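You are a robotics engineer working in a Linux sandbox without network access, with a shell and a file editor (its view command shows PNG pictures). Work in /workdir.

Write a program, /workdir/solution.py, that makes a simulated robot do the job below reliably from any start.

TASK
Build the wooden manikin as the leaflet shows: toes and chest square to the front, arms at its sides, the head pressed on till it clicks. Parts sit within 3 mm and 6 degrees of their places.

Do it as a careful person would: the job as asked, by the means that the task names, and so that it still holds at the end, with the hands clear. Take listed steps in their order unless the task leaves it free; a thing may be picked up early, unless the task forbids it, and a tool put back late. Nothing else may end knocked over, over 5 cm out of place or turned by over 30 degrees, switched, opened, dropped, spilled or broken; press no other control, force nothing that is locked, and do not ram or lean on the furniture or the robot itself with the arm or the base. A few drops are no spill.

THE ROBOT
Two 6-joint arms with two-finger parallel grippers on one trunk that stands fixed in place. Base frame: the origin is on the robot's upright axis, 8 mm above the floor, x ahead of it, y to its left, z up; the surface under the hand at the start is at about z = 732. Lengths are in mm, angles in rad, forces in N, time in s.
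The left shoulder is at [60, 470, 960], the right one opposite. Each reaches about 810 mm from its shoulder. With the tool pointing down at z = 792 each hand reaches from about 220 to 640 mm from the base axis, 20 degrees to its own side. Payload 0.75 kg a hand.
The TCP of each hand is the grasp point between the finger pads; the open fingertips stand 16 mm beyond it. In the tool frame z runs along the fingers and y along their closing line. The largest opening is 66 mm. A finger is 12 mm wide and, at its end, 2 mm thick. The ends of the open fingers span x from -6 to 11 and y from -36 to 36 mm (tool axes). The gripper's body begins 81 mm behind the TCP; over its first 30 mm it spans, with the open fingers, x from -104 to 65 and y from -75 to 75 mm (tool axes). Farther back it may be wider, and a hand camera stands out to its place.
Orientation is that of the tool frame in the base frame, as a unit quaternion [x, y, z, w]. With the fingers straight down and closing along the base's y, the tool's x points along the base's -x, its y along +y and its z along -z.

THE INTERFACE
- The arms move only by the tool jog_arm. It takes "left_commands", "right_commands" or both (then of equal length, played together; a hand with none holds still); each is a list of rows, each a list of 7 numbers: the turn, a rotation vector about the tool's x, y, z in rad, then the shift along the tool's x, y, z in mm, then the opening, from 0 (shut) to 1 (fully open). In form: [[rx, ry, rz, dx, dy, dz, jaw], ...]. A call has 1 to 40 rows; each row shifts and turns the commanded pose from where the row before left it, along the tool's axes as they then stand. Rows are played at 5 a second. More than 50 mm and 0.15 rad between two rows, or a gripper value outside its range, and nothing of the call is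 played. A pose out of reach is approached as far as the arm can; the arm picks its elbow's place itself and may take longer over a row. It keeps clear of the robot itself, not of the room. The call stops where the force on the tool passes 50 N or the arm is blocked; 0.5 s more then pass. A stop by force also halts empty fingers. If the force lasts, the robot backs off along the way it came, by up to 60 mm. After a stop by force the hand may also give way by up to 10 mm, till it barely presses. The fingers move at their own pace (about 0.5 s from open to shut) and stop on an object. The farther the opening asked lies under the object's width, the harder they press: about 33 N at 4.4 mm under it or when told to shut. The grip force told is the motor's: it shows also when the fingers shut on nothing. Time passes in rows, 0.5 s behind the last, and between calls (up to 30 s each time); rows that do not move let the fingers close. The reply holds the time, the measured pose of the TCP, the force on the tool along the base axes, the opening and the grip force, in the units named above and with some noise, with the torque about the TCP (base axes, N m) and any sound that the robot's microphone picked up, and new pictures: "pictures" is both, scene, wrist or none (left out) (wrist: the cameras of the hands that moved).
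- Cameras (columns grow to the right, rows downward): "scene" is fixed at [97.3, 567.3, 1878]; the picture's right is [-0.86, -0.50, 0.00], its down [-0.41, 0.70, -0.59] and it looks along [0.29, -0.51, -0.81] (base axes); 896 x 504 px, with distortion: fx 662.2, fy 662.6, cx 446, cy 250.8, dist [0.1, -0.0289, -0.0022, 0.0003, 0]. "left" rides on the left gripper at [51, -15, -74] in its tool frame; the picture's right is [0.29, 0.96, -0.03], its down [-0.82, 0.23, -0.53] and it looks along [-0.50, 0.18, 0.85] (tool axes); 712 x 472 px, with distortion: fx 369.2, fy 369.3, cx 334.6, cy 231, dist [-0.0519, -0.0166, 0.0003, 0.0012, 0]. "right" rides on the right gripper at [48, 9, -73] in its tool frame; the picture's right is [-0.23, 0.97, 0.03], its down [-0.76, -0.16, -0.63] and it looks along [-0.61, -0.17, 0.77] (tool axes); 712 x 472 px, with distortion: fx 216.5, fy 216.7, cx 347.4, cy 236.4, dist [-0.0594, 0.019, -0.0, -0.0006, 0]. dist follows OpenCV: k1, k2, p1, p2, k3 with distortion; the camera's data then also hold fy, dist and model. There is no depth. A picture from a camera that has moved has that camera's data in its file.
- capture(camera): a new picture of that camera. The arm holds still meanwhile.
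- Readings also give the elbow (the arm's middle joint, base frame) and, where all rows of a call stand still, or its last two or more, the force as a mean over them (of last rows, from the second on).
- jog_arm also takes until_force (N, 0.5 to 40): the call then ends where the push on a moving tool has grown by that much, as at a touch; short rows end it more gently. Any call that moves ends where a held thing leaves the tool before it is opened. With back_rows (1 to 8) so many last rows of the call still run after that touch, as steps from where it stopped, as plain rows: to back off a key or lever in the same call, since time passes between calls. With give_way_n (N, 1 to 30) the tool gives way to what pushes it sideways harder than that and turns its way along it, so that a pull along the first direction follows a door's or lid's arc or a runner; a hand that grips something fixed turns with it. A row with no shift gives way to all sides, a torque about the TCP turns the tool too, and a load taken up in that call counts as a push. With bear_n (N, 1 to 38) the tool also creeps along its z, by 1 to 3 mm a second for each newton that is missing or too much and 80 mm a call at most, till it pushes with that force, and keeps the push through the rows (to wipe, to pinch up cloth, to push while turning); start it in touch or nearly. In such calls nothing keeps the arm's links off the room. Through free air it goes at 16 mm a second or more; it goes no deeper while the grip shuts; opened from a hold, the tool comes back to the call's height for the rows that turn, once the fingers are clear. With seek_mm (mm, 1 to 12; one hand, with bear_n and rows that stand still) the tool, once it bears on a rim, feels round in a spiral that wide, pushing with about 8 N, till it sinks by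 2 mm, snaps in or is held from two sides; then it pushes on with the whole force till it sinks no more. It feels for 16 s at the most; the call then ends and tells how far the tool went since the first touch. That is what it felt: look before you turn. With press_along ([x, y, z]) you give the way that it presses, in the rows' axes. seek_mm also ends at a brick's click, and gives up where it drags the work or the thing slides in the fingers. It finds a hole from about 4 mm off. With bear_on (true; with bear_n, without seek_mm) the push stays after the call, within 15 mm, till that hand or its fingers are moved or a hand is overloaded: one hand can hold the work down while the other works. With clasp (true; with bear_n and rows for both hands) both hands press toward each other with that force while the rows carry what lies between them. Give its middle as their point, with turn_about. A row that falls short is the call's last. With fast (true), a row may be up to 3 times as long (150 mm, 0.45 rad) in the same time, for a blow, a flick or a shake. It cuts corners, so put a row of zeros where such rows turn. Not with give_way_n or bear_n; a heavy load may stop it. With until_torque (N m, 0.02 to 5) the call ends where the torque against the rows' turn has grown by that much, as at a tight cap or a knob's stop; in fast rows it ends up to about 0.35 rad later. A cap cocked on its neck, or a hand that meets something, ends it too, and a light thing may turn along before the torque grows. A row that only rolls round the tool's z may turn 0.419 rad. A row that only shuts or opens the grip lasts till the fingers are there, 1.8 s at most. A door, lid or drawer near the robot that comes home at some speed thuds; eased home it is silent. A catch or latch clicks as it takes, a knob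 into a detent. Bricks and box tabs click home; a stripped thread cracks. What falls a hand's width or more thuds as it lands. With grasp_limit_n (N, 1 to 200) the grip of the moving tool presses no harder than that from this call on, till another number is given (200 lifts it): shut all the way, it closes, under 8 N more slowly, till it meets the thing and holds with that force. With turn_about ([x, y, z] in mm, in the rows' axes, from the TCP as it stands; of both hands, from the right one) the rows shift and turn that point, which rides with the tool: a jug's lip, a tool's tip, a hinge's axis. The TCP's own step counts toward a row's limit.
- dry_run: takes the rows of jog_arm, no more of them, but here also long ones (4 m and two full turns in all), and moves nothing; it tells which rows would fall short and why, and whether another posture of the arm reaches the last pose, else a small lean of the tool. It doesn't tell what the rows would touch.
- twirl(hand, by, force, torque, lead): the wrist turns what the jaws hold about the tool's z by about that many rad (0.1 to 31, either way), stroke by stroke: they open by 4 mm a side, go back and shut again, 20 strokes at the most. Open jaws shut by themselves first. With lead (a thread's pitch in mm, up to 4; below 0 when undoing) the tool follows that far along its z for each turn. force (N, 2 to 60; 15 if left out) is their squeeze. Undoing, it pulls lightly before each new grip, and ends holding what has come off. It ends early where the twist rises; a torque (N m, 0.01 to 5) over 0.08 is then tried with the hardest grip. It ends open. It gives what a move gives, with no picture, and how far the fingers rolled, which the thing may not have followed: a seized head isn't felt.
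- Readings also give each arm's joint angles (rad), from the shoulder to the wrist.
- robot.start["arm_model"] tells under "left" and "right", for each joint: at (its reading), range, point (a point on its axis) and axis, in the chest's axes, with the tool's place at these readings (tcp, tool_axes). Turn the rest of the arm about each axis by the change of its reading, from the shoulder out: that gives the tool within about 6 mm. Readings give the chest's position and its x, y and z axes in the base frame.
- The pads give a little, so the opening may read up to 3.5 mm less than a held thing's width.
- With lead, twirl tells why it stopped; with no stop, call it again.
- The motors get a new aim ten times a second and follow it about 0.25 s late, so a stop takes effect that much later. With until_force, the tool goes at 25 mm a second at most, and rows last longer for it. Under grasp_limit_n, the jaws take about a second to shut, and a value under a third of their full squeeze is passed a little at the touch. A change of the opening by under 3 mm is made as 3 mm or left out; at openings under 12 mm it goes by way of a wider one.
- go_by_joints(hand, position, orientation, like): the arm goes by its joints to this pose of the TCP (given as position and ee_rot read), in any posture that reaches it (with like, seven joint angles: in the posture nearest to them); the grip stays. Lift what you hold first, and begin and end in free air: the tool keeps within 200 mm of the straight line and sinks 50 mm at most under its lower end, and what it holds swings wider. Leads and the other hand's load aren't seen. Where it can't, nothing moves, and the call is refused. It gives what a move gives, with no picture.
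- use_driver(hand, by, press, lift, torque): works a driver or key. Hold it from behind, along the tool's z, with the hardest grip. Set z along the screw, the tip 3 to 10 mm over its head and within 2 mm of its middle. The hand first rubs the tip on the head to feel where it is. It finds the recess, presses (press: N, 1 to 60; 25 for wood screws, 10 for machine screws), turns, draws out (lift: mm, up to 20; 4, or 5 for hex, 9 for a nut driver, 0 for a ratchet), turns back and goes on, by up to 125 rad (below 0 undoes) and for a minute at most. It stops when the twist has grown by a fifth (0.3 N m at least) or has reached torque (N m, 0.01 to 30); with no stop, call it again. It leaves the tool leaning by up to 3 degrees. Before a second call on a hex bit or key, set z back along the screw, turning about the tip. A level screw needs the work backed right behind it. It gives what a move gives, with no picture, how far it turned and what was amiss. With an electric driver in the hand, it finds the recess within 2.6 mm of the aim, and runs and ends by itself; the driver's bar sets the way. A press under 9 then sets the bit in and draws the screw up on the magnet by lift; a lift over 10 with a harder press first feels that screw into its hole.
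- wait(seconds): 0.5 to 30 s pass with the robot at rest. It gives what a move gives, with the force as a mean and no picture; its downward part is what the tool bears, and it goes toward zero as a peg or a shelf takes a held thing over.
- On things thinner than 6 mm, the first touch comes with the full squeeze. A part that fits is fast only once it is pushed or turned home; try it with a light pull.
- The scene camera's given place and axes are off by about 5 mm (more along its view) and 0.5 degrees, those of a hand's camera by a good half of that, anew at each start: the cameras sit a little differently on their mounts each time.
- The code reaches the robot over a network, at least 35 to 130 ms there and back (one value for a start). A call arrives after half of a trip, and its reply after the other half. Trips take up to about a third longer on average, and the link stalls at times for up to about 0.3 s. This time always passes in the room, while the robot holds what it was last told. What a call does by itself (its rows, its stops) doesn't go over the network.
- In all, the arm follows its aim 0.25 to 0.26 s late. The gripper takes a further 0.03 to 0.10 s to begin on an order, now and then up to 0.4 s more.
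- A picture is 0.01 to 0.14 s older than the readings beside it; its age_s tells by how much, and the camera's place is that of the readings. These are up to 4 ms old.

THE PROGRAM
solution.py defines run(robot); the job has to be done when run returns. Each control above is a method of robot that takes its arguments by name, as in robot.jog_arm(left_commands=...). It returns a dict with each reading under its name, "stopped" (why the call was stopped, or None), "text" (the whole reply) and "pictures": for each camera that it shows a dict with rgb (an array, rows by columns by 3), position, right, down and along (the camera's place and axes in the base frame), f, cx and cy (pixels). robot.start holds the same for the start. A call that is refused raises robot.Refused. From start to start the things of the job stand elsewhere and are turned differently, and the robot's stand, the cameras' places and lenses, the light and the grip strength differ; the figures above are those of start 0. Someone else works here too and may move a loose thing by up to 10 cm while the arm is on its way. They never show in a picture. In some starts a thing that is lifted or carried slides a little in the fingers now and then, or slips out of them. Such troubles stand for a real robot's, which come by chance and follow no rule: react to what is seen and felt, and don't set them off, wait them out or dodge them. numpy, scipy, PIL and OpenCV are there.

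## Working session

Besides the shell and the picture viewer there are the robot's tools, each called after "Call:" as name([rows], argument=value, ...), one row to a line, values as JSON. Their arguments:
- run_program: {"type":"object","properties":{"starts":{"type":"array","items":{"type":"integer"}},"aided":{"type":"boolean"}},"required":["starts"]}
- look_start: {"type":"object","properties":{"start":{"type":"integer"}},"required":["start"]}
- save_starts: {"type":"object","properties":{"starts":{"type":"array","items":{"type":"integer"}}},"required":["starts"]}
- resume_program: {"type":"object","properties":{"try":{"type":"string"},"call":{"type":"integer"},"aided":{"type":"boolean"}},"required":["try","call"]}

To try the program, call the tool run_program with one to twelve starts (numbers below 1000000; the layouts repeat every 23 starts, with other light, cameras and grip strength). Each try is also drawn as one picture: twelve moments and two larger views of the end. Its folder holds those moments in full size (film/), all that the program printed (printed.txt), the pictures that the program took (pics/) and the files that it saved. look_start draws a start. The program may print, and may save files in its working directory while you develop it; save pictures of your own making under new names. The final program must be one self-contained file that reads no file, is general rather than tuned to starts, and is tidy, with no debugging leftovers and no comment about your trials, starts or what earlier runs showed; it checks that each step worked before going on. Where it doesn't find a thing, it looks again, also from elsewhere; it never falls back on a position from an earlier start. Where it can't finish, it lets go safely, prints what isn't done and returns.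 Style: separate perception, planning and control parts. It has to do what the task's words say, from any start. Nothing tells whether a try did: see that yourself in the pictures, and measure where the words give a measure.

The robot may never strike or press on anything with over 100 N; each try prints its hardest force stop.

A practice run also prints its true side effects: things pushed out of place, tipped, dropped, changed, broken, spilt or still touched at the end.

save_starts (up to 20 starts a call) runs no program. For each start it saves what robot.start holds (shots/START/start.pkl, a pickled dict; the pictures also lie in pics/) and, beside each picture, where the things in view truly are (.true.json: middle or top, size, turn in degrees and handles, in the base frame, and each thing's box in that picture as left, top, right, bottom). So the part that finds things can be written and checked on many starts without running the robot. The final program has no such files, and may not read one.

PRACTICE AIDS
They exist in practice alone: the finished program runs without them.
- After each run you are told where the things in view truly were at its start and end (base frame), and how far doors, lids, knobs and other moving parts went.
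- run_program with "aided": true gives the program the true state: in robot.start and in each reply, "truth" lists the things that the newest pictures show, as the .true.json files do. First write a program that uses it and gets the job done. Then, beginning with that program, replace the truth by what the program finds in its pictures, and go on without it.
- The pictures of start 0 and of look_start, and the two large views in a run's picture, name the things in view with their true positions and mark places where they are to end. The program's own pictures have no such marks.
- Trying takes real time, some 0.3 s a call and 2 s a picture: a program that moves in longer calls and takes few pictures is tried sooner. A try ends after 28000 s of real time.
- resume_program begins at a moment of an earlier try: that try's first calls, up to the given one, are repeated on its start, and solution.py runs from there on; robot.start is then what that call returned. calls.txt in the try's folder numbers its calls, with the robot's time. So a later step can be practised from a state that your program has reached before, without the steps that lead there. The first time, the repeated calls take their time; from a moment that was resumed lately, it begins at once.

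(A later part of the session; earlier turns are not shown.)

```bash
cd /workdir && f() { awk -v a=$1 -v b=$2 '$1>=a && $1<=b' runs/048_start230/log.txt | grep -v "CHECKP\|fit_from 21\|locate_figure" | sed -E 's/ +/ /g; s/\[ /[/g; s/ \]/]/g' | cut -c1-170; }; f 495 543; echo; f 1305 1345; f 1391 1425; f 1568 1600; f 1808 1840; grep INSPECTED runs/048_start230/log.txt
```

```text
 495 GRASP hip left cost 8.8 w45.9 at [542. -0. 761.] dir [0.55 -0.34 -0.76] -> Step(name='hip', side=0)
 502 fit 46 reach ll hip s0.72 n346 r[-0.3 0.2 -0.3] d[0.4 -0. -0.1]
 506 fit 47 reach lll hip s0.72 n487 r[-0.1 -0. 0.1] d[0.1 -0. 0.]
 510 closed 45.10 err [-0.37 -0.65 0.36]
 513 fit 48 has_slipped l hip s0.76 n106 r[-0.9 0.6 3.3] d[0.4 -0.4 0.6]
 525 fit 49 locate_held lrr hip s0.64 n432 r[-0.7 0.5 4.7] d[0.1 -1.2 0.8]
 525 fit 50 locate_on_seat lrr plinth s0.79 n532 r[0. 0. -0.1] d[-0.1 0. 0.1]
 525 fit 51 locate_on_seat lrr hip s0.63 n434 r[-0.1 -0. -0.5] d[0. 0. -0.4] plinth s0.78 n534 r[0. 0.1 -0.] d[-0.1 -0.1 0.2]
 525 measured h27.7 a0.6 turn4.1 tilt1.0 rise 16.14
 528 aimed h19.2 a0.6 turn0.0 tilt0.7
 532 lowered False h14.7 a0.9 turn0.3 tilt0.4 [0.7 0.5 2.5]
 542 fit 52 locate_held lrr hip s0.66 n356 r[1. 3.9 0.6] d[-0.5 0. 0.1]
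 542 fit 53 locate_on_seat lrr plinth s0.74 n517 r[0. 0. -0.] d[0.1 0.2 -0.]
 542 fit 54 locate_on_seat lrr hip s0.64 n360 r[0.2 0.1 0.2] d[0.1 0.1 0.] plinth s0.74 n517 r[-0. 0.1 -0.] d[-0.2 -0.1 -0.1]
 542 measured h14.8 a1.0 turn1.1 tilt4.1 rise 16.14
 543 SOUND heard: thud
 543 STOP stopped in row 5 (left hand): the held thing left the tool; the commanded pose is now the measured one
 543 TROUBLE the left arm stopped in row 5 (left hand): the held thing left the tool; the commanded pose is now the measured one fetch deliver put thread slide follow sen

1309 CORRECT chest 0 h-0.4 a0.5 turn-6.4 tilt0.4 
1309 GRASP chest right cost 1.4 w28.8 at [427. -65. 953.] dir [0.18 0.47 -0.87] -> Step(name='chest', side=0)
1316 fit 162 reach rr chest s0.49 n191 r[-0. 1.2 0.3] d[-1.6 0.4 -0.3]
1320 fit 163 reach rrr chest s0.55 n246 r[-0.2 0.2 0.3] d[-0.1 -0.2 0.]
1323 closed 27.40 err [-0.78 -0.77 0.08]
1333 fit 164 locate_held rll chest s0.56 n170 r[0.2 -2.7 -1.4] d[0.7 0.9 0.1]
1333 fit 165 locate_on_seat rll plinth s0.79 n542 r[0. 0. 0.7] d[-0.6 -0.1 -0.2]
1333 fit 166 locate_on_seat rll chest s0.52 n184 r[-0. -1.1 -2.8] d[0.1 0.2 0.3] hip s0.56 n129 r[-0.2 -0.4 -0.9] d[-0.3 0.4 -0.1]
1333 measured h-0.3 a1.4 turn-10.1 tilt2.7 rise 61.62
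1338 aimed h-0.3 a0.4 turn0.6 tilt0.5
1338 lowered True h-0.3 a0.4 turn0.6 tilt0.5 [-2.9 -3. 0.5]
1391 CORRECT chest 0 h-0.9 a0.5 turn4.4 tilt0.6 
1391 GRASP chest right cost 1.5 w28.8 at [427. -65. 953.] dir [0.09 0.49 -0.87] -> Step(name='chest', side=0)
1398 fit 171 reach rr chest s0.53 n196 r[-0. 0.3 -0.8] d[-0.7 0.2 -0.2]
1402 fit 172 reach rrr chest s0.57 n244 r[0.2 0.3 0.6] d[-0.4 0.1 -0.]
1405 closed 27.40 err [-0.87 -0.5 -0.47]
1415 fit 173 locate_held rll chest s0.60 n137 r[-0.1 -1.2 0.4] d[0.2 0.2 0.3]
1415 fit 174 locate_on_seat rll plinth s0.78 n370 r[0. 0. 0.3] d[-0.5 -0.4 -0.1]
1415 fit 175 locate_on_seat rll chest s0.63 n141 r[-0.3 -0. -0.1] d[0.4 0.6 -0.] hip s0.63 n90 r[0.3 0.6 -0.7] d[-0.5 1.2 0.4]
1415 measured h-1.3 a0.5 turn4.6 tilt1.3 rise 61.62
1419 aimed h-1.3 a0.3 turn0.2 tilt0.7
1419 lowered True h-1.3 a0.3 turn0.2 tilt0.7 [-3.9 -1.8 0.3]
1568 CORRECT chest 0 h-0.4 a0.3 turn-9.8 tilt0.3 
1568 GRASP chest right cost 1.1 w28.8 at [427. -65. 953.] dir [0.2 0.45 -0.87] -> Step(name='chest', side=0)
1575 fit 186 reach rr chest s0.53 n194 r[1.4 -0.5 -0.1] d[-0.7 0.9 -0.5]
1579 fit 187 reach rrr chest s0.55 n230 r[-0.4 0.4 0.3] d[-0.3 -0.2 0.1]
1582 closed 27.40 err [-2.35 -0.18 0.55]
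1592 fit 188 locate_held rll chest s0.57 n148 r[-2. -1.6 -0.2] d[1.2 0.3 1.2]
1592 fit 189 locate_on_seat rll plinth s0.80 n404 r[0. 0. 0.1] d[-0.6 -0. -0.1]
1592 fit 190 locate_on_seat rll chest s0.56 n149 r[-0.1 -0.3 -0.3] d[0.7 0.8 -0.2] hip s0.50 n94 r[-0.1 -0.2 -2.2] d[0.6 0.5 0.7]
1592 measured h-0.4 a1.4 turn-10.0 tilt2.2 rise 61.62
1597 aimed h-0.6 a0.5 turn0.4 tilt0.6
1597 lowered True h-0.6 a0.5 turn0.4 tilt0.6 [-4.7 -4.3 -2.7]
1808 CORRECT chest 0 h-0.4 a1.5 turn-9.1 tilt0.3 
1808 GRASP chest right cost 1.3 w28.8 at [428. -65. 953.] dir [0.2 0.45 -0.87] -> Step(name='chest', side=0)
1815 fit 205 reach rr chest s0.59 n180 r[0.5 1.3 1.3] d[-1.6 -0. 0.2]
1819 fit 206 reach rrr chest s0.59 n237 r[-0.2 0.2 -0.5] d[-0.2 0.1 -0.1]
1822 closed 27.40 err [-1.13 -1.13 0.43]
1832 fit 207 locate_held rll chest s0.49 n148 r[0.8 -0.3 -0.4] d[-0.9 1.3 0.]
1832 fit_from 41 chest 0.50 157
1832 fit_from 121 chest 0.51 156
1832 fit 208 locate_on_seat rll plinth s0.76 n370 r[0. 0. 0.1] d[-0.5 -0.2 -0.1]
1832 fit 209 locate_on_seat rll chest s0.51 n130 r[-0.9 0.9 -0.3] d[0.6 -0.1 0.] hip s0.56 n99 r[-0. -0.6 -0.5] d[0.1 0.2 -0.1]
1832 measured h-0.1 a1.6 turn-9.0 tilt2.9 rise 61.62
1836 aimed h0.1 a0.7 turn-0.2 tilt0.7
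1836 lowered True h0.1 a0.7 turn-0.2 tilt0.7 [-4.2 -3.4 -0.4]
 374 INSPECTED True shin+ 1.0, shin- -3.1 
1350 INSPECTED False arm+ 6.8, arm- -6.7, chest 4.2, shin+ 0.2, shin- -3.4 
1431 INSPECTED False arm+ 15.5, arm- 10.6, chest -1.2, shin+ 0.3, shin- -3.2 
1527 INSPECTED False arm+ -0.4, arm- 0.1, chest -0.1, shin+ 0.5, shin- -2.9 
1609 INSPECTED False arm+ -4.8, arm- 1.4, chest 0.4, shin+ -0.1, shin- -4.1 
1703 INSPECTED False arm+ -1.2, arm- 0.9, chest 0.7, shin+ 0.7, shin- -3.8 
1767 INSPECTED False arm+ -3.5, arm- 1.0, chest -1.8, shin+ -0.5, shin- -3.9 
1848 INSPECTED False arm+ -11.2, arm- 0.6, chest -0.5, shin+ 0.0, shin- -3.7 
1917 INSPECTED False arm+ -1.8, arm- 1.0, chest -0.2, shin+ 0.0, shin- -3.7 
2003 INSPECTED False arm+ -10.4, arm- 1.8, chest 0.5, shin+ 0.3, shin- -3.2 
2096 INSPECTED False arm+ -1.7, arm- 1.2, chest 0.3, shin+ 0.2, shin- -3.4 
```

```bash
cd /workdir && ls && wc -l src/*.py && ls -d 04* && cat src/60_job.py
```

```text
build.sh
old
pics
r.sh
runs
shots
solution.py
src
start0
tmp
   145 src/00_head.py
    99 src/10_kinematics.py
   164 src/20_shapes.py
   106 src/22_manikin.py
   168 src/30_views.py
   128 src/32_fitting.py
   327 src/34_finding.py
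   133 src/40_planning.py
   416 src/42_grips.py
   288 src/50_control.py
   285 src/52_handling.py
   265 src/60_job.py
   101 src/dev.py
    20 src/e12.py
    23 src/e13.py
    30 src/x1.py
    22 src/x2.py
    10 src/x3.py
     3 src/x4.py
    13 src/x5.py
    15 src/x6.py
    16 src/x7.py
     8 src/x8.py
     7 src/xt.py
  2792 totalls: cannot access '04*': No such file or directory
```

```bash
cd /workdir && cat src/52_handling.py
```

```text
# ======================================================================================
# Control: handling parts
# ======================================================================================

SEEN = 0.4      # the least support at which a thing counts as seen


def require_seen(*things):
    for thing in things:
        if thing.support < SEEN:
            raise Trouble(f"the {thing.name} is not seen where it should be")


def reach(rig, move, within):
    """Brings an open hand round a part, looking on the way whether it and its neighbours are still in place."""
    scene, arm, part = rig.scene, move.arm, move.part
    giver, planned = rig.other(arm), part.pose @ move.hold
    views = rig.look_at(arm, part, (planned @ arm.mount)[:3, 3], 1)
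    arm.set_jaw(move.width + PLAY)
    rig.go(arm, arm.chain.solve(planned @ shift(-UP * APPROACH)))
    views.append(rig.look(arm))
    fit({part: doubt(0.1, 0.1, 2, 2) if giver.held else resting_doubt(part, scene.board)}, views, scene.things)
    require_seen(part)
    for thing in [scene.plinth, *scene.loose]:
        if length(thing.middle - part.middle) < 200 and is_gone(thing, views, scene.things):
            raise Trouble(f"the {thing.name} is no longer where it was")
    if length((part.pose @ move.hold - planned)[:3, 3]) > 6:
        raise Trouble(f"the {part.name} is not quite where it was")
    for back in (30, 14):
        arm.slide(part.pose @ move.hold @ shift(-UP * back))
    views.append(rig.look(arm))
    if is_gone(part, views[-1:], scene.things):
        raise Trouble(f"the {part.name} is no longer before the fingers")
    fit({part: doubt(0.02, 0.05, 1, 1)}, views, scene.things, (2.5,))
    goal = part.pose @ move.hold
    arm.slide(goal @ shift(-UP * 2), 2.0)
    arm.settle(goal, PAD, goal[:3, 1], within, tries=7)


def grasp(rig, move):
    arm, part, giver = move.arm, move.part, rig.other(move.arm)
    reach(rig, move, (0.9, 0.7, 0.02))
    arm.set_jaw(0, FULL_FORCE if part.name in ("plinth", "head") else GRIP_FORCE)
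    if not max(0.6 * move.width - 3, 0.8) < arm.width < move.width + 4:
        raise Trouble(f"the fingers closed to {arm.width:.0f} mm on the {part.name}, which is {move.width:.0f} mm wide")
    arm.held = part
    if giver.held:
        let_go(giver)
        rig.rest(giver)


def lift(arm, height, pin):
    """Lifts the held part, off a pin of the given length.

    There it is first set upright and then raised bit by bit, since a leaning bore binds.
    """
    part, start = arm.held, arm.held.pose
    if pin:
        start = shift(part.middle) @ pose_of(swing(start[:3, 2], UP)) @ shift(-part.middle) @ start
        arm.settle(start @ arm.hold, inverse(arm.hold)[:3, 3], within=(0.8, 2.0, 0.025), tries=3)
    for _ in range(12):
        if (risen := (part.pose - start)[2, 3]) < pin - 6:
            arm.slide(shift(UP * (risen + 4)) @ start @ arm.hold, 2.0)
    if risen >= pin - 6:
        arm.slide(shift(UP * height) @ start @ arm.hold)
    if (part.pose - start)[2, 3] < pin + 6:
        arm.relax()
        let_go(arm)
        raise Trouble(f"the {part.name} does not come free")


def let_go(arm):
    arm.held = None
    arm.set_jaw(arm.width + PLAY + 1.5)
    arm.slide(arm.pose @ shift(-UP * APPROACH))


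def twist_arm(rig, move, turn):
    """Turns a hanging arm on its pin by rolling the wrist alone, which leaves the rest of the figure still.

    A slanting hand tilts the arm as well, so it goes in strokes that stay within the pin's play.
    """
    arm, part = move.arm, move.part
    reach(rig, move, (0.9, 0.15, 0.03))
    roll = turn / arm.pose[2, 2]
    strokes = 1 + int(abs(roll) * length(arm.pose[:2, 2]) / (3 * DEG))
    for _ in range(strokes):
        arm.set_jaw(0, LIGHT_FORCE)
        arm.roll(roll / strokes)
        arm.set_jaw(move.width + PLAY)
    part.pose = nudged(part.pose, np.r_[UP * turn, 0, 0, 0])
    arm.slide(arm.pose @ shift(-UP * APPROACH))


def set_astride(rig, move):
    """Sets the fingers of a free hand down on the crown of the head."""
    arm, head = move.arm, move.part
    over_crown = shift(-head.at(0, 0, CROWN)[:3, 3]) @ head.pose @ move.hold
    reach(rig, move, (2.0, 2.0, 0.05))
    arm.set_jaw(ASTRIDE)
    for depth in (CROWN_GAP - 2, CROWN_GAP + 0.5):
        goal = shift(head.at(0, 0, CROWN)[:3, 3] - UP * depth) @ over_crown
        arm.slide(goal, 2.0)
        arm.settle(goal, PAD, within=(0.7, 2.0, 0.02), tries=5)


def bear_down(rig, shares, spot):
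    """Has arms push down on a spot, each with its share of a force that grows till there is a click.

    As the load makes them stray sideways, they all lean the other way.
    """
    starts, lean = {arm: arm.pose for arm in shares}, np.zeros(3)
    for force, arm in itertools.product(range(4, 57, 4), shares):
        point = apply(inverse(starts[arm]), spot)
        arm.push_down(shift(lean) @ starts[arm], point, force * shares[arm])
        strayed = apply(arm.pose, point) - spot
        lean[:2] -= 0.9 * strayed[:2] / len(shares)
        if rig.clicked or arm.force[2] > 40 or length(strayed[:2]) > 7 or strayed[2] < -18:
            break


def press_head(rig, head, seat):
    """Presses the head home. Pads may not bear that force, so a hand that holds it mainly keeps it upright."""
    move = plan_press(rig.scene, head, rig.arms)
    shares = {arm: 1.0 for arm in rig.arms if arm.held}
    if move.cost < np.inf:
        set_astride(rig, move)
        shares = {move.arm: 1.0, **dict.fromkeys(shares, 0.15)}
    with contextlib.suppress(Trouble):
        bear_down(rig, shares, head.at(0, 0, CROWN)[:3, 3])
    for arm in reversed(shares):
        arm.relax()
    if move.cost < np.inf:
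        move.arm.slide(shift(UP * 2 * CROWN_GAP) @ move.arm.pose)
        move.arm.slide(move.arm.pose @ shift(-UP * APPROACH))
        rig.rest(move.arm)
    if rig.clicked:
        head.pose = seat.nearest(head)


def locate_held(rig, arm, views):
    """Finds a held part in the views; it may have slid, or swung about the line between the pads."""
    part, hold, things = arm.held, arm.hold, rig.scene.things
    fit({part: doubt(0.06, 0.12, 1.5, 1.5)}, views, things)
    for count, sideways in ((40, 0.0), (120, 0.25)):
        if part.support < 0.55:
            slips = [nudged(shift(PAD), twist) @ shift(-PAD)
                     for twist in rig.chance.standard_t(3, (count, 6)) * [sideways, 0.3, sideways, 3, 8 * sideways, 3]]
            fit_from([part.pose, *(arm.pose @ slips @ inverse(hold))], part, doubt(0.15, 0.3, 2, 2), views, things)
    require_seen(part)


def locate_on_seat(scene, part, seat, views):
    """Measures a part against the pin that it is to sit on."""
    owner, doubts = seat.owner, {part: doubt(0.03, 0.06, 1.5, 1.5)}
    if seat.step:
        plinth = replace(scene.plinth, pose=shift(scene.plinth.pose[:3, 3]) @ spin(heading(scene.plinth.pose)))
        fit({plinth: doubt(0, 0.012, 2, 0.5)}, views, [one for one in scene.things if one is not scene.plinth], play=0.7)
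        if plinth.support > SEEN:
            scene.shift_figure(plinth.pose)
        doubts[owner] = doubt(0.006, 0.003, 1, 0.5) if owner is scene.plinth else doubt(0.015, 0.05, 1.5, 0.7)
    fit(doubts, views, scene.things, (4.0, 1.8), 0.7)
    require_seen(*doubts)


def locate_figure(scene, views):
    """Measures all built parts at once; any of them may have turned far on its pin."""
    doubts = {thing: doubt(0.02, 0.1 if thing.name == "arm" else 0.05, 1.5, 1) for thing in scene.figure}
    fit(doubts, views, scene.things, (5.0, 3.0), 0.7)
    for step, part in scene.built.items():
        if step.name in ("shin", "chest", "arm"):
            fit_from([part.pose, *seat_for(scene, step).perches(step.name, 20)], part, doubt(0.03, 0.15, 1.5, 1),
                     best_views(views, part.middle, 6), scene.things)
    fit(doubts, views, scene.things, (3.0, 1.8, 1.8), 0.7)
    require_seen(scene.plinth)


def lower(arm, seat, height):
    """Leads the held part down to a height over its seat; tells whether it got there unhindered."""
    part, behind = arm.held, 0.0
    for _ in range(30):
        now = seat.offset(part).height
        if now < height + 0.7 or behind > 4.5:
            break
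        aim = max(height, now - (3.5 if abs(now - seat.rise) < 9 else 18))
        arm.slide(seat.nearest(part, aim) @ arm.hold, 2.0)
        behind = 0.8 * behind + max(seat.offset(part).height - aim - 0.2 * (now - aim), 0) + 0.5 * (aim == height)
    return seat.offset(part).height < height + 2.5


def aim_at_seat(arm, seat, height):
    goal = seat.nearest(arm.held, height) @ arm.hold
    if length((goal - arm.pose)[:3, 3]) > 2:
        arm.slide(goal, 2.0)
    arm.settle(goal, inverse(arm.hold)[:3, 3], within=(0.5, 1.5, 0.01))


def measure_held(rig, arm, seat):
    part = arm.held
    views = rig.watch(arm, part, [part.pose[:3, 3] + UP * z for z in (2, -3, -14)] if seat.rise else ())
    locate_held(rig, arm, views)
    locate_on_seat(rig.scene, part, seat, views)
    return seat.offset(part)


def has_slipped(rig, arm):
    """Whether the hand's own camera shows the held part elsewhere than it is thought to be."""
    part, twin = arm.held, replace(arm.held)
    fit({twin: doubt(0.03, 0.03, 1, 1)}, [rig.look(arm)], [one for one in rig.scene.things if one is not part])
    return twin.support < SEEN or length((twin.pose - part.pose)[:3, 3]) > 2


def thread(rig, arm, seat):
    """Brings the held part from over a pin onto it, and down to just over its seat."""
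    for _ in range(7):
        offset = measure_held(rig, arm, seat)
        if seat.holds(arm.held):
            if offset.height < seat.halt + 5:
                return
        elif offset.height < seat.rise + 3:
            arm.slide(shift(UP * (seat.rise + 10 - offset.height)) @ arm.pose)
            continue
        elif offset.aside > 6 or offset.tilt > 0.1 or abs(offset.turn) > 0.2:
            aim_at_seat(arm, seat, max(offset.height, seat.rise + 10))
            continue
        else:
            aim_at_seat(arm, seat, seat.rise + 3)
        if lower(arm, seat, seat.halt) and not has_slipped(rig, arm):
            return
    raise Trouble(f"the {arm.held.name} does not go onto its pin")


def set_down(rig, arm, seat):
    """Sets the held part, which is just over its seat, straight and down, and lets go of it."""
    part = arm.held
    if seat.step == HEAD:
        press_head(rig, part, seat)
        if seat.offset(part).height > seat.rise - 5:
            raise Trouble("the head does not go down")
    else:
        with contextlib.suppress(Trouble):
            if abs(seat.offset(part).turn) > 1 * DEG or not seat.rise:
                aim_at_seat(arm, seat, min(seat.offset(part).height, seat.halt))
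            lower(arm, seat, 0.0)
    if part.name == "arm" and seat.rise:
        part.pose = seat.nearest(part) @ HANGING
    let_go(arm)


def put(rig, arm, seat, tool):
    """Carries the held part to a seat, at which the tool will be about in the given pose."""
    rig.go(arm, arm.chain.solve(shift(UP * (seat.rise + HOVER)) @ tool))
    if seat.rise:
        arm.slide(shift(UP * (seat.rise + 12)) @ tool)
        thread(rig, arm, seat)
    else:
        measure_held(rig, arm, seat)
    set_down(rig, arm, seat)


def lay_aside(rig, arm):
    """Puts the held part down on the board as it is, without looking at it."""
    rig.rest(rig.other(arm), arm)
    delivery = plan_delivery(arm, rig.room(arm), waiting_seats(rig.scene, arm.held, [lowered(arm)], rig.chance))
    if not delivery:
        raise Trouble(f"there is no place to put the {arm.held.name}")
    seat, tool = delivery
    rig.go(arm, arm.chain.solve(shift(UP * HOVER) @ tool))
    lower(arm, seat, 1.0)
    let_go(arm)


def withdraw(rig, arm):
    """Takes a hand clear of the work: straight up with a part, or else opened and back along its fingers."""
    if not arm.held and arm.jaw == 0:
        arm.set_jaw(arm.width + PLAY)
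    for _ in range(6 if arm.held else 2):
        if rig.room(arm).arm_gaps(arm, arm.q, arm.front).min() >= 10:
            break
        if arm.held:
            lift(arm, 30.0, 0.0)
        else:
            arm.slide(arm.pose @ shift(-UP * APPROACH / 2))
```

```bash
cd /workdir && cat src/60_job.py; ls runs | tail -20
```

```text
# ======================================================================================
# The job
# ======================================================================================

# The turns that need no correction while the figure is being built, and once it is whole.
SQUARE_AT_FIRST = {"shin": 3.5 * DEG, "chest": 2.0 * DEG, "arm": 15 * DEG}
SQUARE_AT_LAST = {"shin": 4.2 * DEG, "chest": 3.2 * DEG, "arm": 3.5 * DEG}
INSPECTIONS = (2, len(STEPS))   # the numbers of parts at which the figure is looked over
PATIENCE = 12                   # troubles before a step is given up


class Job:
    """Decides from what is known about the scene what is to be done next."""

    def __init__(self, robot):
        self.rig, self.scene = Rig(robot), None
        self.goals = []             # the seats towards which the part in hand is on its way
        self.stale = False          # things may have moved unseen
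        self.inspected = False      # the figure was found in order and has not been touched since
        self.corrections, self.troubles = Counter(), Counter()

    def explore(self):
        """Calibrates the arms and finds all things, with more views as long as that fails.

        Once it is known where things stand, views from low down make the calibration finer.
        """
        rig, views = self.rig, []
        for arm in rig.arms:
            arm.anchor(rest_posture(arm))
        for tries_left in (2, 1, 0):
            views += rig.overview(3 if views else 5)
            try:
                self.make_sense(views, [])
                break
            except Trouble:
                if not tries_left:
                    raise
        self.make_sense(views, rig.side_views(14))

    def make_sense(self, views, side_views):
        """Sets up the arms' calibration and the scene, in a frame in which the board is level."""
        rig = self.rig
        mounts, marks = calibrate(views + side_views, {arm.side: arm.chain for arm in rig.arms})
        board = find_board(Survey(views))
        level = shift(board.pose[:3, 3]) @ spin(heading(board.pose)) @ inverse(board.pose)
        board.pose, marks = level @ board.pose, apply(level, marks)
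        for arm in rig.arms:
            arm.chain.foot, arm.mount = level @ arm.chain.foot, mounts[arm.side]
        for view in views:
            view.pose, view.tool = level @ view.pose, level @ view.tool
        survey = Survey(views)
        scene = Scene(board, find_plinth(survey, board), find_leaflet(marks, board))
        scene.loose = self.scene.loose if self.scene else []
        self.scene = rig.scene = scene
        self.find_loose(survey)
        scene.clutter = find_clutter(survey, board, scene.things[1:], marks)

    def find_loose(self, survey):
        """Checks where the loose parts were thought to be, and searches for those that are not there."""
        scene = self.scene
        for part in scene.loose:
            fit({part: resting_doubt(part, scene.board)}, best_views(survey.views, part.middle, 10), scene.things)
        scene.loose = [part for part in scene.loose if part.support > 0.55]
        known = scene.things[2:]
        names = list((Counter(step.name for step in STEPS) - Counter(part.name for part in known)).elements())
        pins = [("arm", seat) for seat in post_seats(scene)] + [(seat.step.name, seat) for seat in open_seats(scene)]
        perched = [Thing(name, scene.board.scale, pose, 0.7) for name, seat in pins if name in names for pose in seat.perches(name, 12)]
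        if names:
            scene.loose += find_parts(survey, scene.board, scene.plinth, names, known, perched)
        for seat in open_seats(scene):
            for part in scene.loose:
                if part.name == seat.step.name and seat.holds(part, ROUGH):
                    scene.build(seat.step, part)

    def take_stock(self):
        """Looks the whole scene over again, and finds what has moved."""
        scene = self.scene
        self.rig.rest(*self.rig.arms)
        survey = Survey(self.rig.overview(3))
        fit({scene.board: doubt(0, 0.03, 8)}, survey.views, reaches=(20.0, 10.0, 2.9))
        riders = [replace(part, pose=inverse(scene.plinth.pose) @ part.pose) for part in scene.built.values()]
        scene.shift_figure(find_plinth(survey, scene.board, riders).pose)
        self.find_loose(survey)
        self.stale = self.inspected = False

    def plan(self, parts, seats):
        """The next move for one of like parts; the hardest one goes first and has the choice of seats."""
        rig, scene, self.goals = self.rig, self.scene, seats
        for scene.cramped in (False, True):
            moves = [plan_move(scene, part, seats, rig.rooms(part), rig.chance) for part in parts]
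            move = max(moves, key=lambda move: move.cost if move.cost < NO_WAY_YET else -move.cost)
            if NO_WAY_YET <= move.cost < np.inf:
                self.goals = stepping_stones(scene, move.part, seats, rig.rooms(move.part), rig.chance) or seats
                move = plan_move(scene, move.part, self.goals, rig.rooms(move.part), rig.chance)
            if move.cost < np.inf:
                return move
        if (move := plan_odd_grip(parts[0], rig.rooms(parts[0]), rig.chance)).cost < np.inf:
            return move
        for other in sorted(scene.loose, key=lambda one: length(one.middle - parts[0].middle)):
            if other not in parts and length(other.middle - parts[0].middle) < 160:
                move = plan_clearing(scene, other, rig.rooms(other), parts[0], rig.chance)
                if move.cost < np.inf:
                    self.goals = [move.seat]
                    return move
        raise Trouble(f"no hand can take the {parts[0].name}")

    def fetch(self, parts, seats):
        if not parts:
            raise Trouble(f"the {seats[0].step.name} is not found")
        self.rig.rest(*self.rig.arms)
        move = self.plan(parts, seats)
        grasp(self.rig, move)
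        lift(move.arm, move.lift, sum(post.rise for post in post_seats(self.scene) if post.holds(move.part, ROUGH)))
        self.deliver(move.arm, [move.seat] if move.seat else [])

    def deliver(self, arm, planned):
        """Brings a held part to its planned seat, else to another goal, the other hand or a waiting place."""
        rig, scene, part = self.rig, self.scene, arm.held
        rig.rest(rig.other(arm))
        if has_slipped(rig, arm):
            locate_held(rig, arm, rig.watch(arm, part))
        room = rig.room(arm)
        delivery = plan_delivery(arm, room, planned) or plan_delivery(arm, room, self.goals)
        if not delivery and self.hand_over(arm):
            return
        delivery = delivery or plan_delivery(arm, room, waiting_seats(scene, part, resting_poses(part.name, part.scale), rig.chance))
        if not delivery:
            raise Trouble(f"the {part.name} cannot be put anywhere with this grip")
        seat, tool = delivery
        self.inspected &= not seat.step
        put(rig, arm, seat, tool)
        locate_on_seat(scene, part, seat, rig.watch(arm, part))
        if seat.step:
            if not seat.holds(part):
                raise Trouble(f"the {part.name} is not on its pin")
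            scene.build(seat.step, part)
            while self.needs_correction(seat.step):
                self.correct(seat.step)

    def hand_over(self, giver):
        """Passes the held part to the other hand, if that hand can then seat it; tells whether it did."""
        rig, part, taker = self.rig, giver.held, self.rig.other(giver)
        room = Room(self.scene.obstacles(part), self.scene.floor)
        targets = seat_stations({taker: room.beside(giver, rest_posture(giver), FULL_OPENING)}, grips_for(part.name, part.scale), self.goals)
        cost, posture = plan_meeting(room, giver, giver.hold, giver.width, targets, 1.5)
        if cost < np.inf:
            rig.go(giver, posture)
            locate_held(rig, giver, rig.watch(giver, part))
            move = best_move(part, part_stations({taker: rig.room(taker, part)}, part, 0.0), targets)
            if move.cost < np.inf:
                grasp(rig, move)
        return taker.held is part

    def sits_well(self, step):
        offset = seat_for(self.scene, step).offset(self.scene.built[step])
        if step == HEAD:
            return self.rig.clicked or offset.height < 2
        limits = SQUARE_AT_LAST if HEAD in self.scene.built else SQUARE_AT_FIRST
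        return abs(offset.turn) < limits.get(step.name, np.pi) + 0.2 * DEG * self.corrections[step] and offset.height < 2.5

    def needs_correction(self, step):
        return not self.sits_well(step) and self.corrections[step] < 8

    def correct(self, step):
        """Presses the head on, twists an arm round, or takes hold of a part again to set it straight and down."""
        rig, part, seat = self.rig, self.scene.built[step], seat_for(self.scene, step)
        offset = seat.offset(part)
        self.corrections[step] += 1
        rig.rest(*rig.arms)
        if step == HEAD:
            self.inspected = False
            press_head(rig, part, seat)
        elif step.name == "arm" and offset.height < 2.5 and (move := plan_twist(part, rig.rooms(part))).cost < np.inf:
            self.inspected = False
            twist_arm(rig, move, np.clip(-offset.turn, -0.25, 0.25))
        elif (move := plan_turn(part, seat, rig.rooms(part))).cost < np.inf:
            self.inspected = False
            grasp(rig, move)
            measure_held(rig, move.arm, seat)
            set_down(rig, move.arm, seat)
            locate_on_seat(self.scene, part, seat, rig.watch(move.arm, part))

    def inspect(self):
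        """Measures the figure from all round, and corrects what does not sit well."""
        rig, scene = self.rig, self.scene
        rig.rest(*rig.arms)
        targets = 2 * [scene.plinth.at(0, -20, 30)[:3, 3], *(part.middle for part in scene.figure if part.name == "arm")]
        views = rig.tour(targets, (0.4, 1.6), (60, 130), Room(scene.obstacles(), scene.floor))
        locate_figure(scene, views)
        for step, part in list(scene.built.items()):
            if step.name in ("arm", "head") and is_gone(part, views, scene.things):
                del scene.built[step]
                raise Trouble(f"the {part.name} is no longer on the figure")
        self.inspected = True
        for step in filter(self.needs_correction, list(scene.built)):
            self.correct(step)
            if step == CHEST and not self.inspected:
                break

    def advance(self):
        """Does the next thing that is due; tells whether there was one."""
        rig, scene = self.rig, self.scene
        if not scene:
            self.explore()
        elif holders := [arm for arm in rig.arms if arm.held]:
            self.deliver(holders[0], [])
        elif self.stale:
            self.take_stock()
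        elif not scene.built and not stands_firm(scene, 25.0 if self.troubles[0] < 3 else 3.0):
            self.fetch([scene.plinth], [plinth_seat(scene)])
        elif not self.inspected and len(scene.built) in INSPECTIONS:
            self.inspect()
        elif seats := open_seats(scene):
            self.fetch([part for part in scene.loose if part.name == seats[0].step.name], seats)
        else:
            return False
        return True

    def recover(self, for_good):
        """Frees the hands after a trouble. A part stays in hand unless it has given trouble there before."""
        rig, scene = self.rig, self.scene
        rig.call("wait", seconds=1.5)
        for arm in sorted(rig.arms, key=lambda one: one.held is not None):
            part = arm.held
            if part and (arm.width < 1.5 or part in scene.built.values() or part.name == "head" and rig.clicked):
                arm.held, scene.loose = None, [one for one in scene.loose if one is not part]
            withdraw(rig, arm)
            if arm.held:
                self.troubles[part] += 1
                if for_good or self.troubles[part] > 1:
                    lay_aside(rig, arm)
        self.stale = not any(arm.held for arm in rig.arms)

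    def undone(self):
        """What is not done, in words."""
        built = self.scene.built if self.scene else {}
        return ([f"{step.name} not in place" for step in STEPS if step not in built]
                + [f"{step.name} not straight" for step in built if not self.sits_well(step)]
                + ["the head has not clicked"] * (not self.rig.clicked))

    def work(self):
        going = True
        while going:
            try:
                going = self.advance()
            except Trouble as trouble:
                print("trouble:", trouble)
                if not self.scene:
                    return
                self.troubles[len(self.scene.built)] += 1
                going, self.stale = self.troubles[len(self.scene.built)] < PATIENCE, True
                with contextlib.suppress(Trouble):
                    self.recover(for_good=not going)
        for arm in self.rig.arms:
            with contextlib.suppress(Trouble):
                self.rig.rest(arm)


def run(robot):
    job = Job(robot)
    job.work()
    undone = job.undone()
    print("not done: " + "; ".join(undone) if undone else "done: the manikin is built and its head has clicked")


036_start8
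037_start14
037_start2
038_start14
038_start2
039_start209
039_start220
040_start220
041_start220
041_start222
042_start220
043_start220
044_start220
045_start220
046_start233
046_start246
047_start236
047_start248
048_start230
048_start231
```

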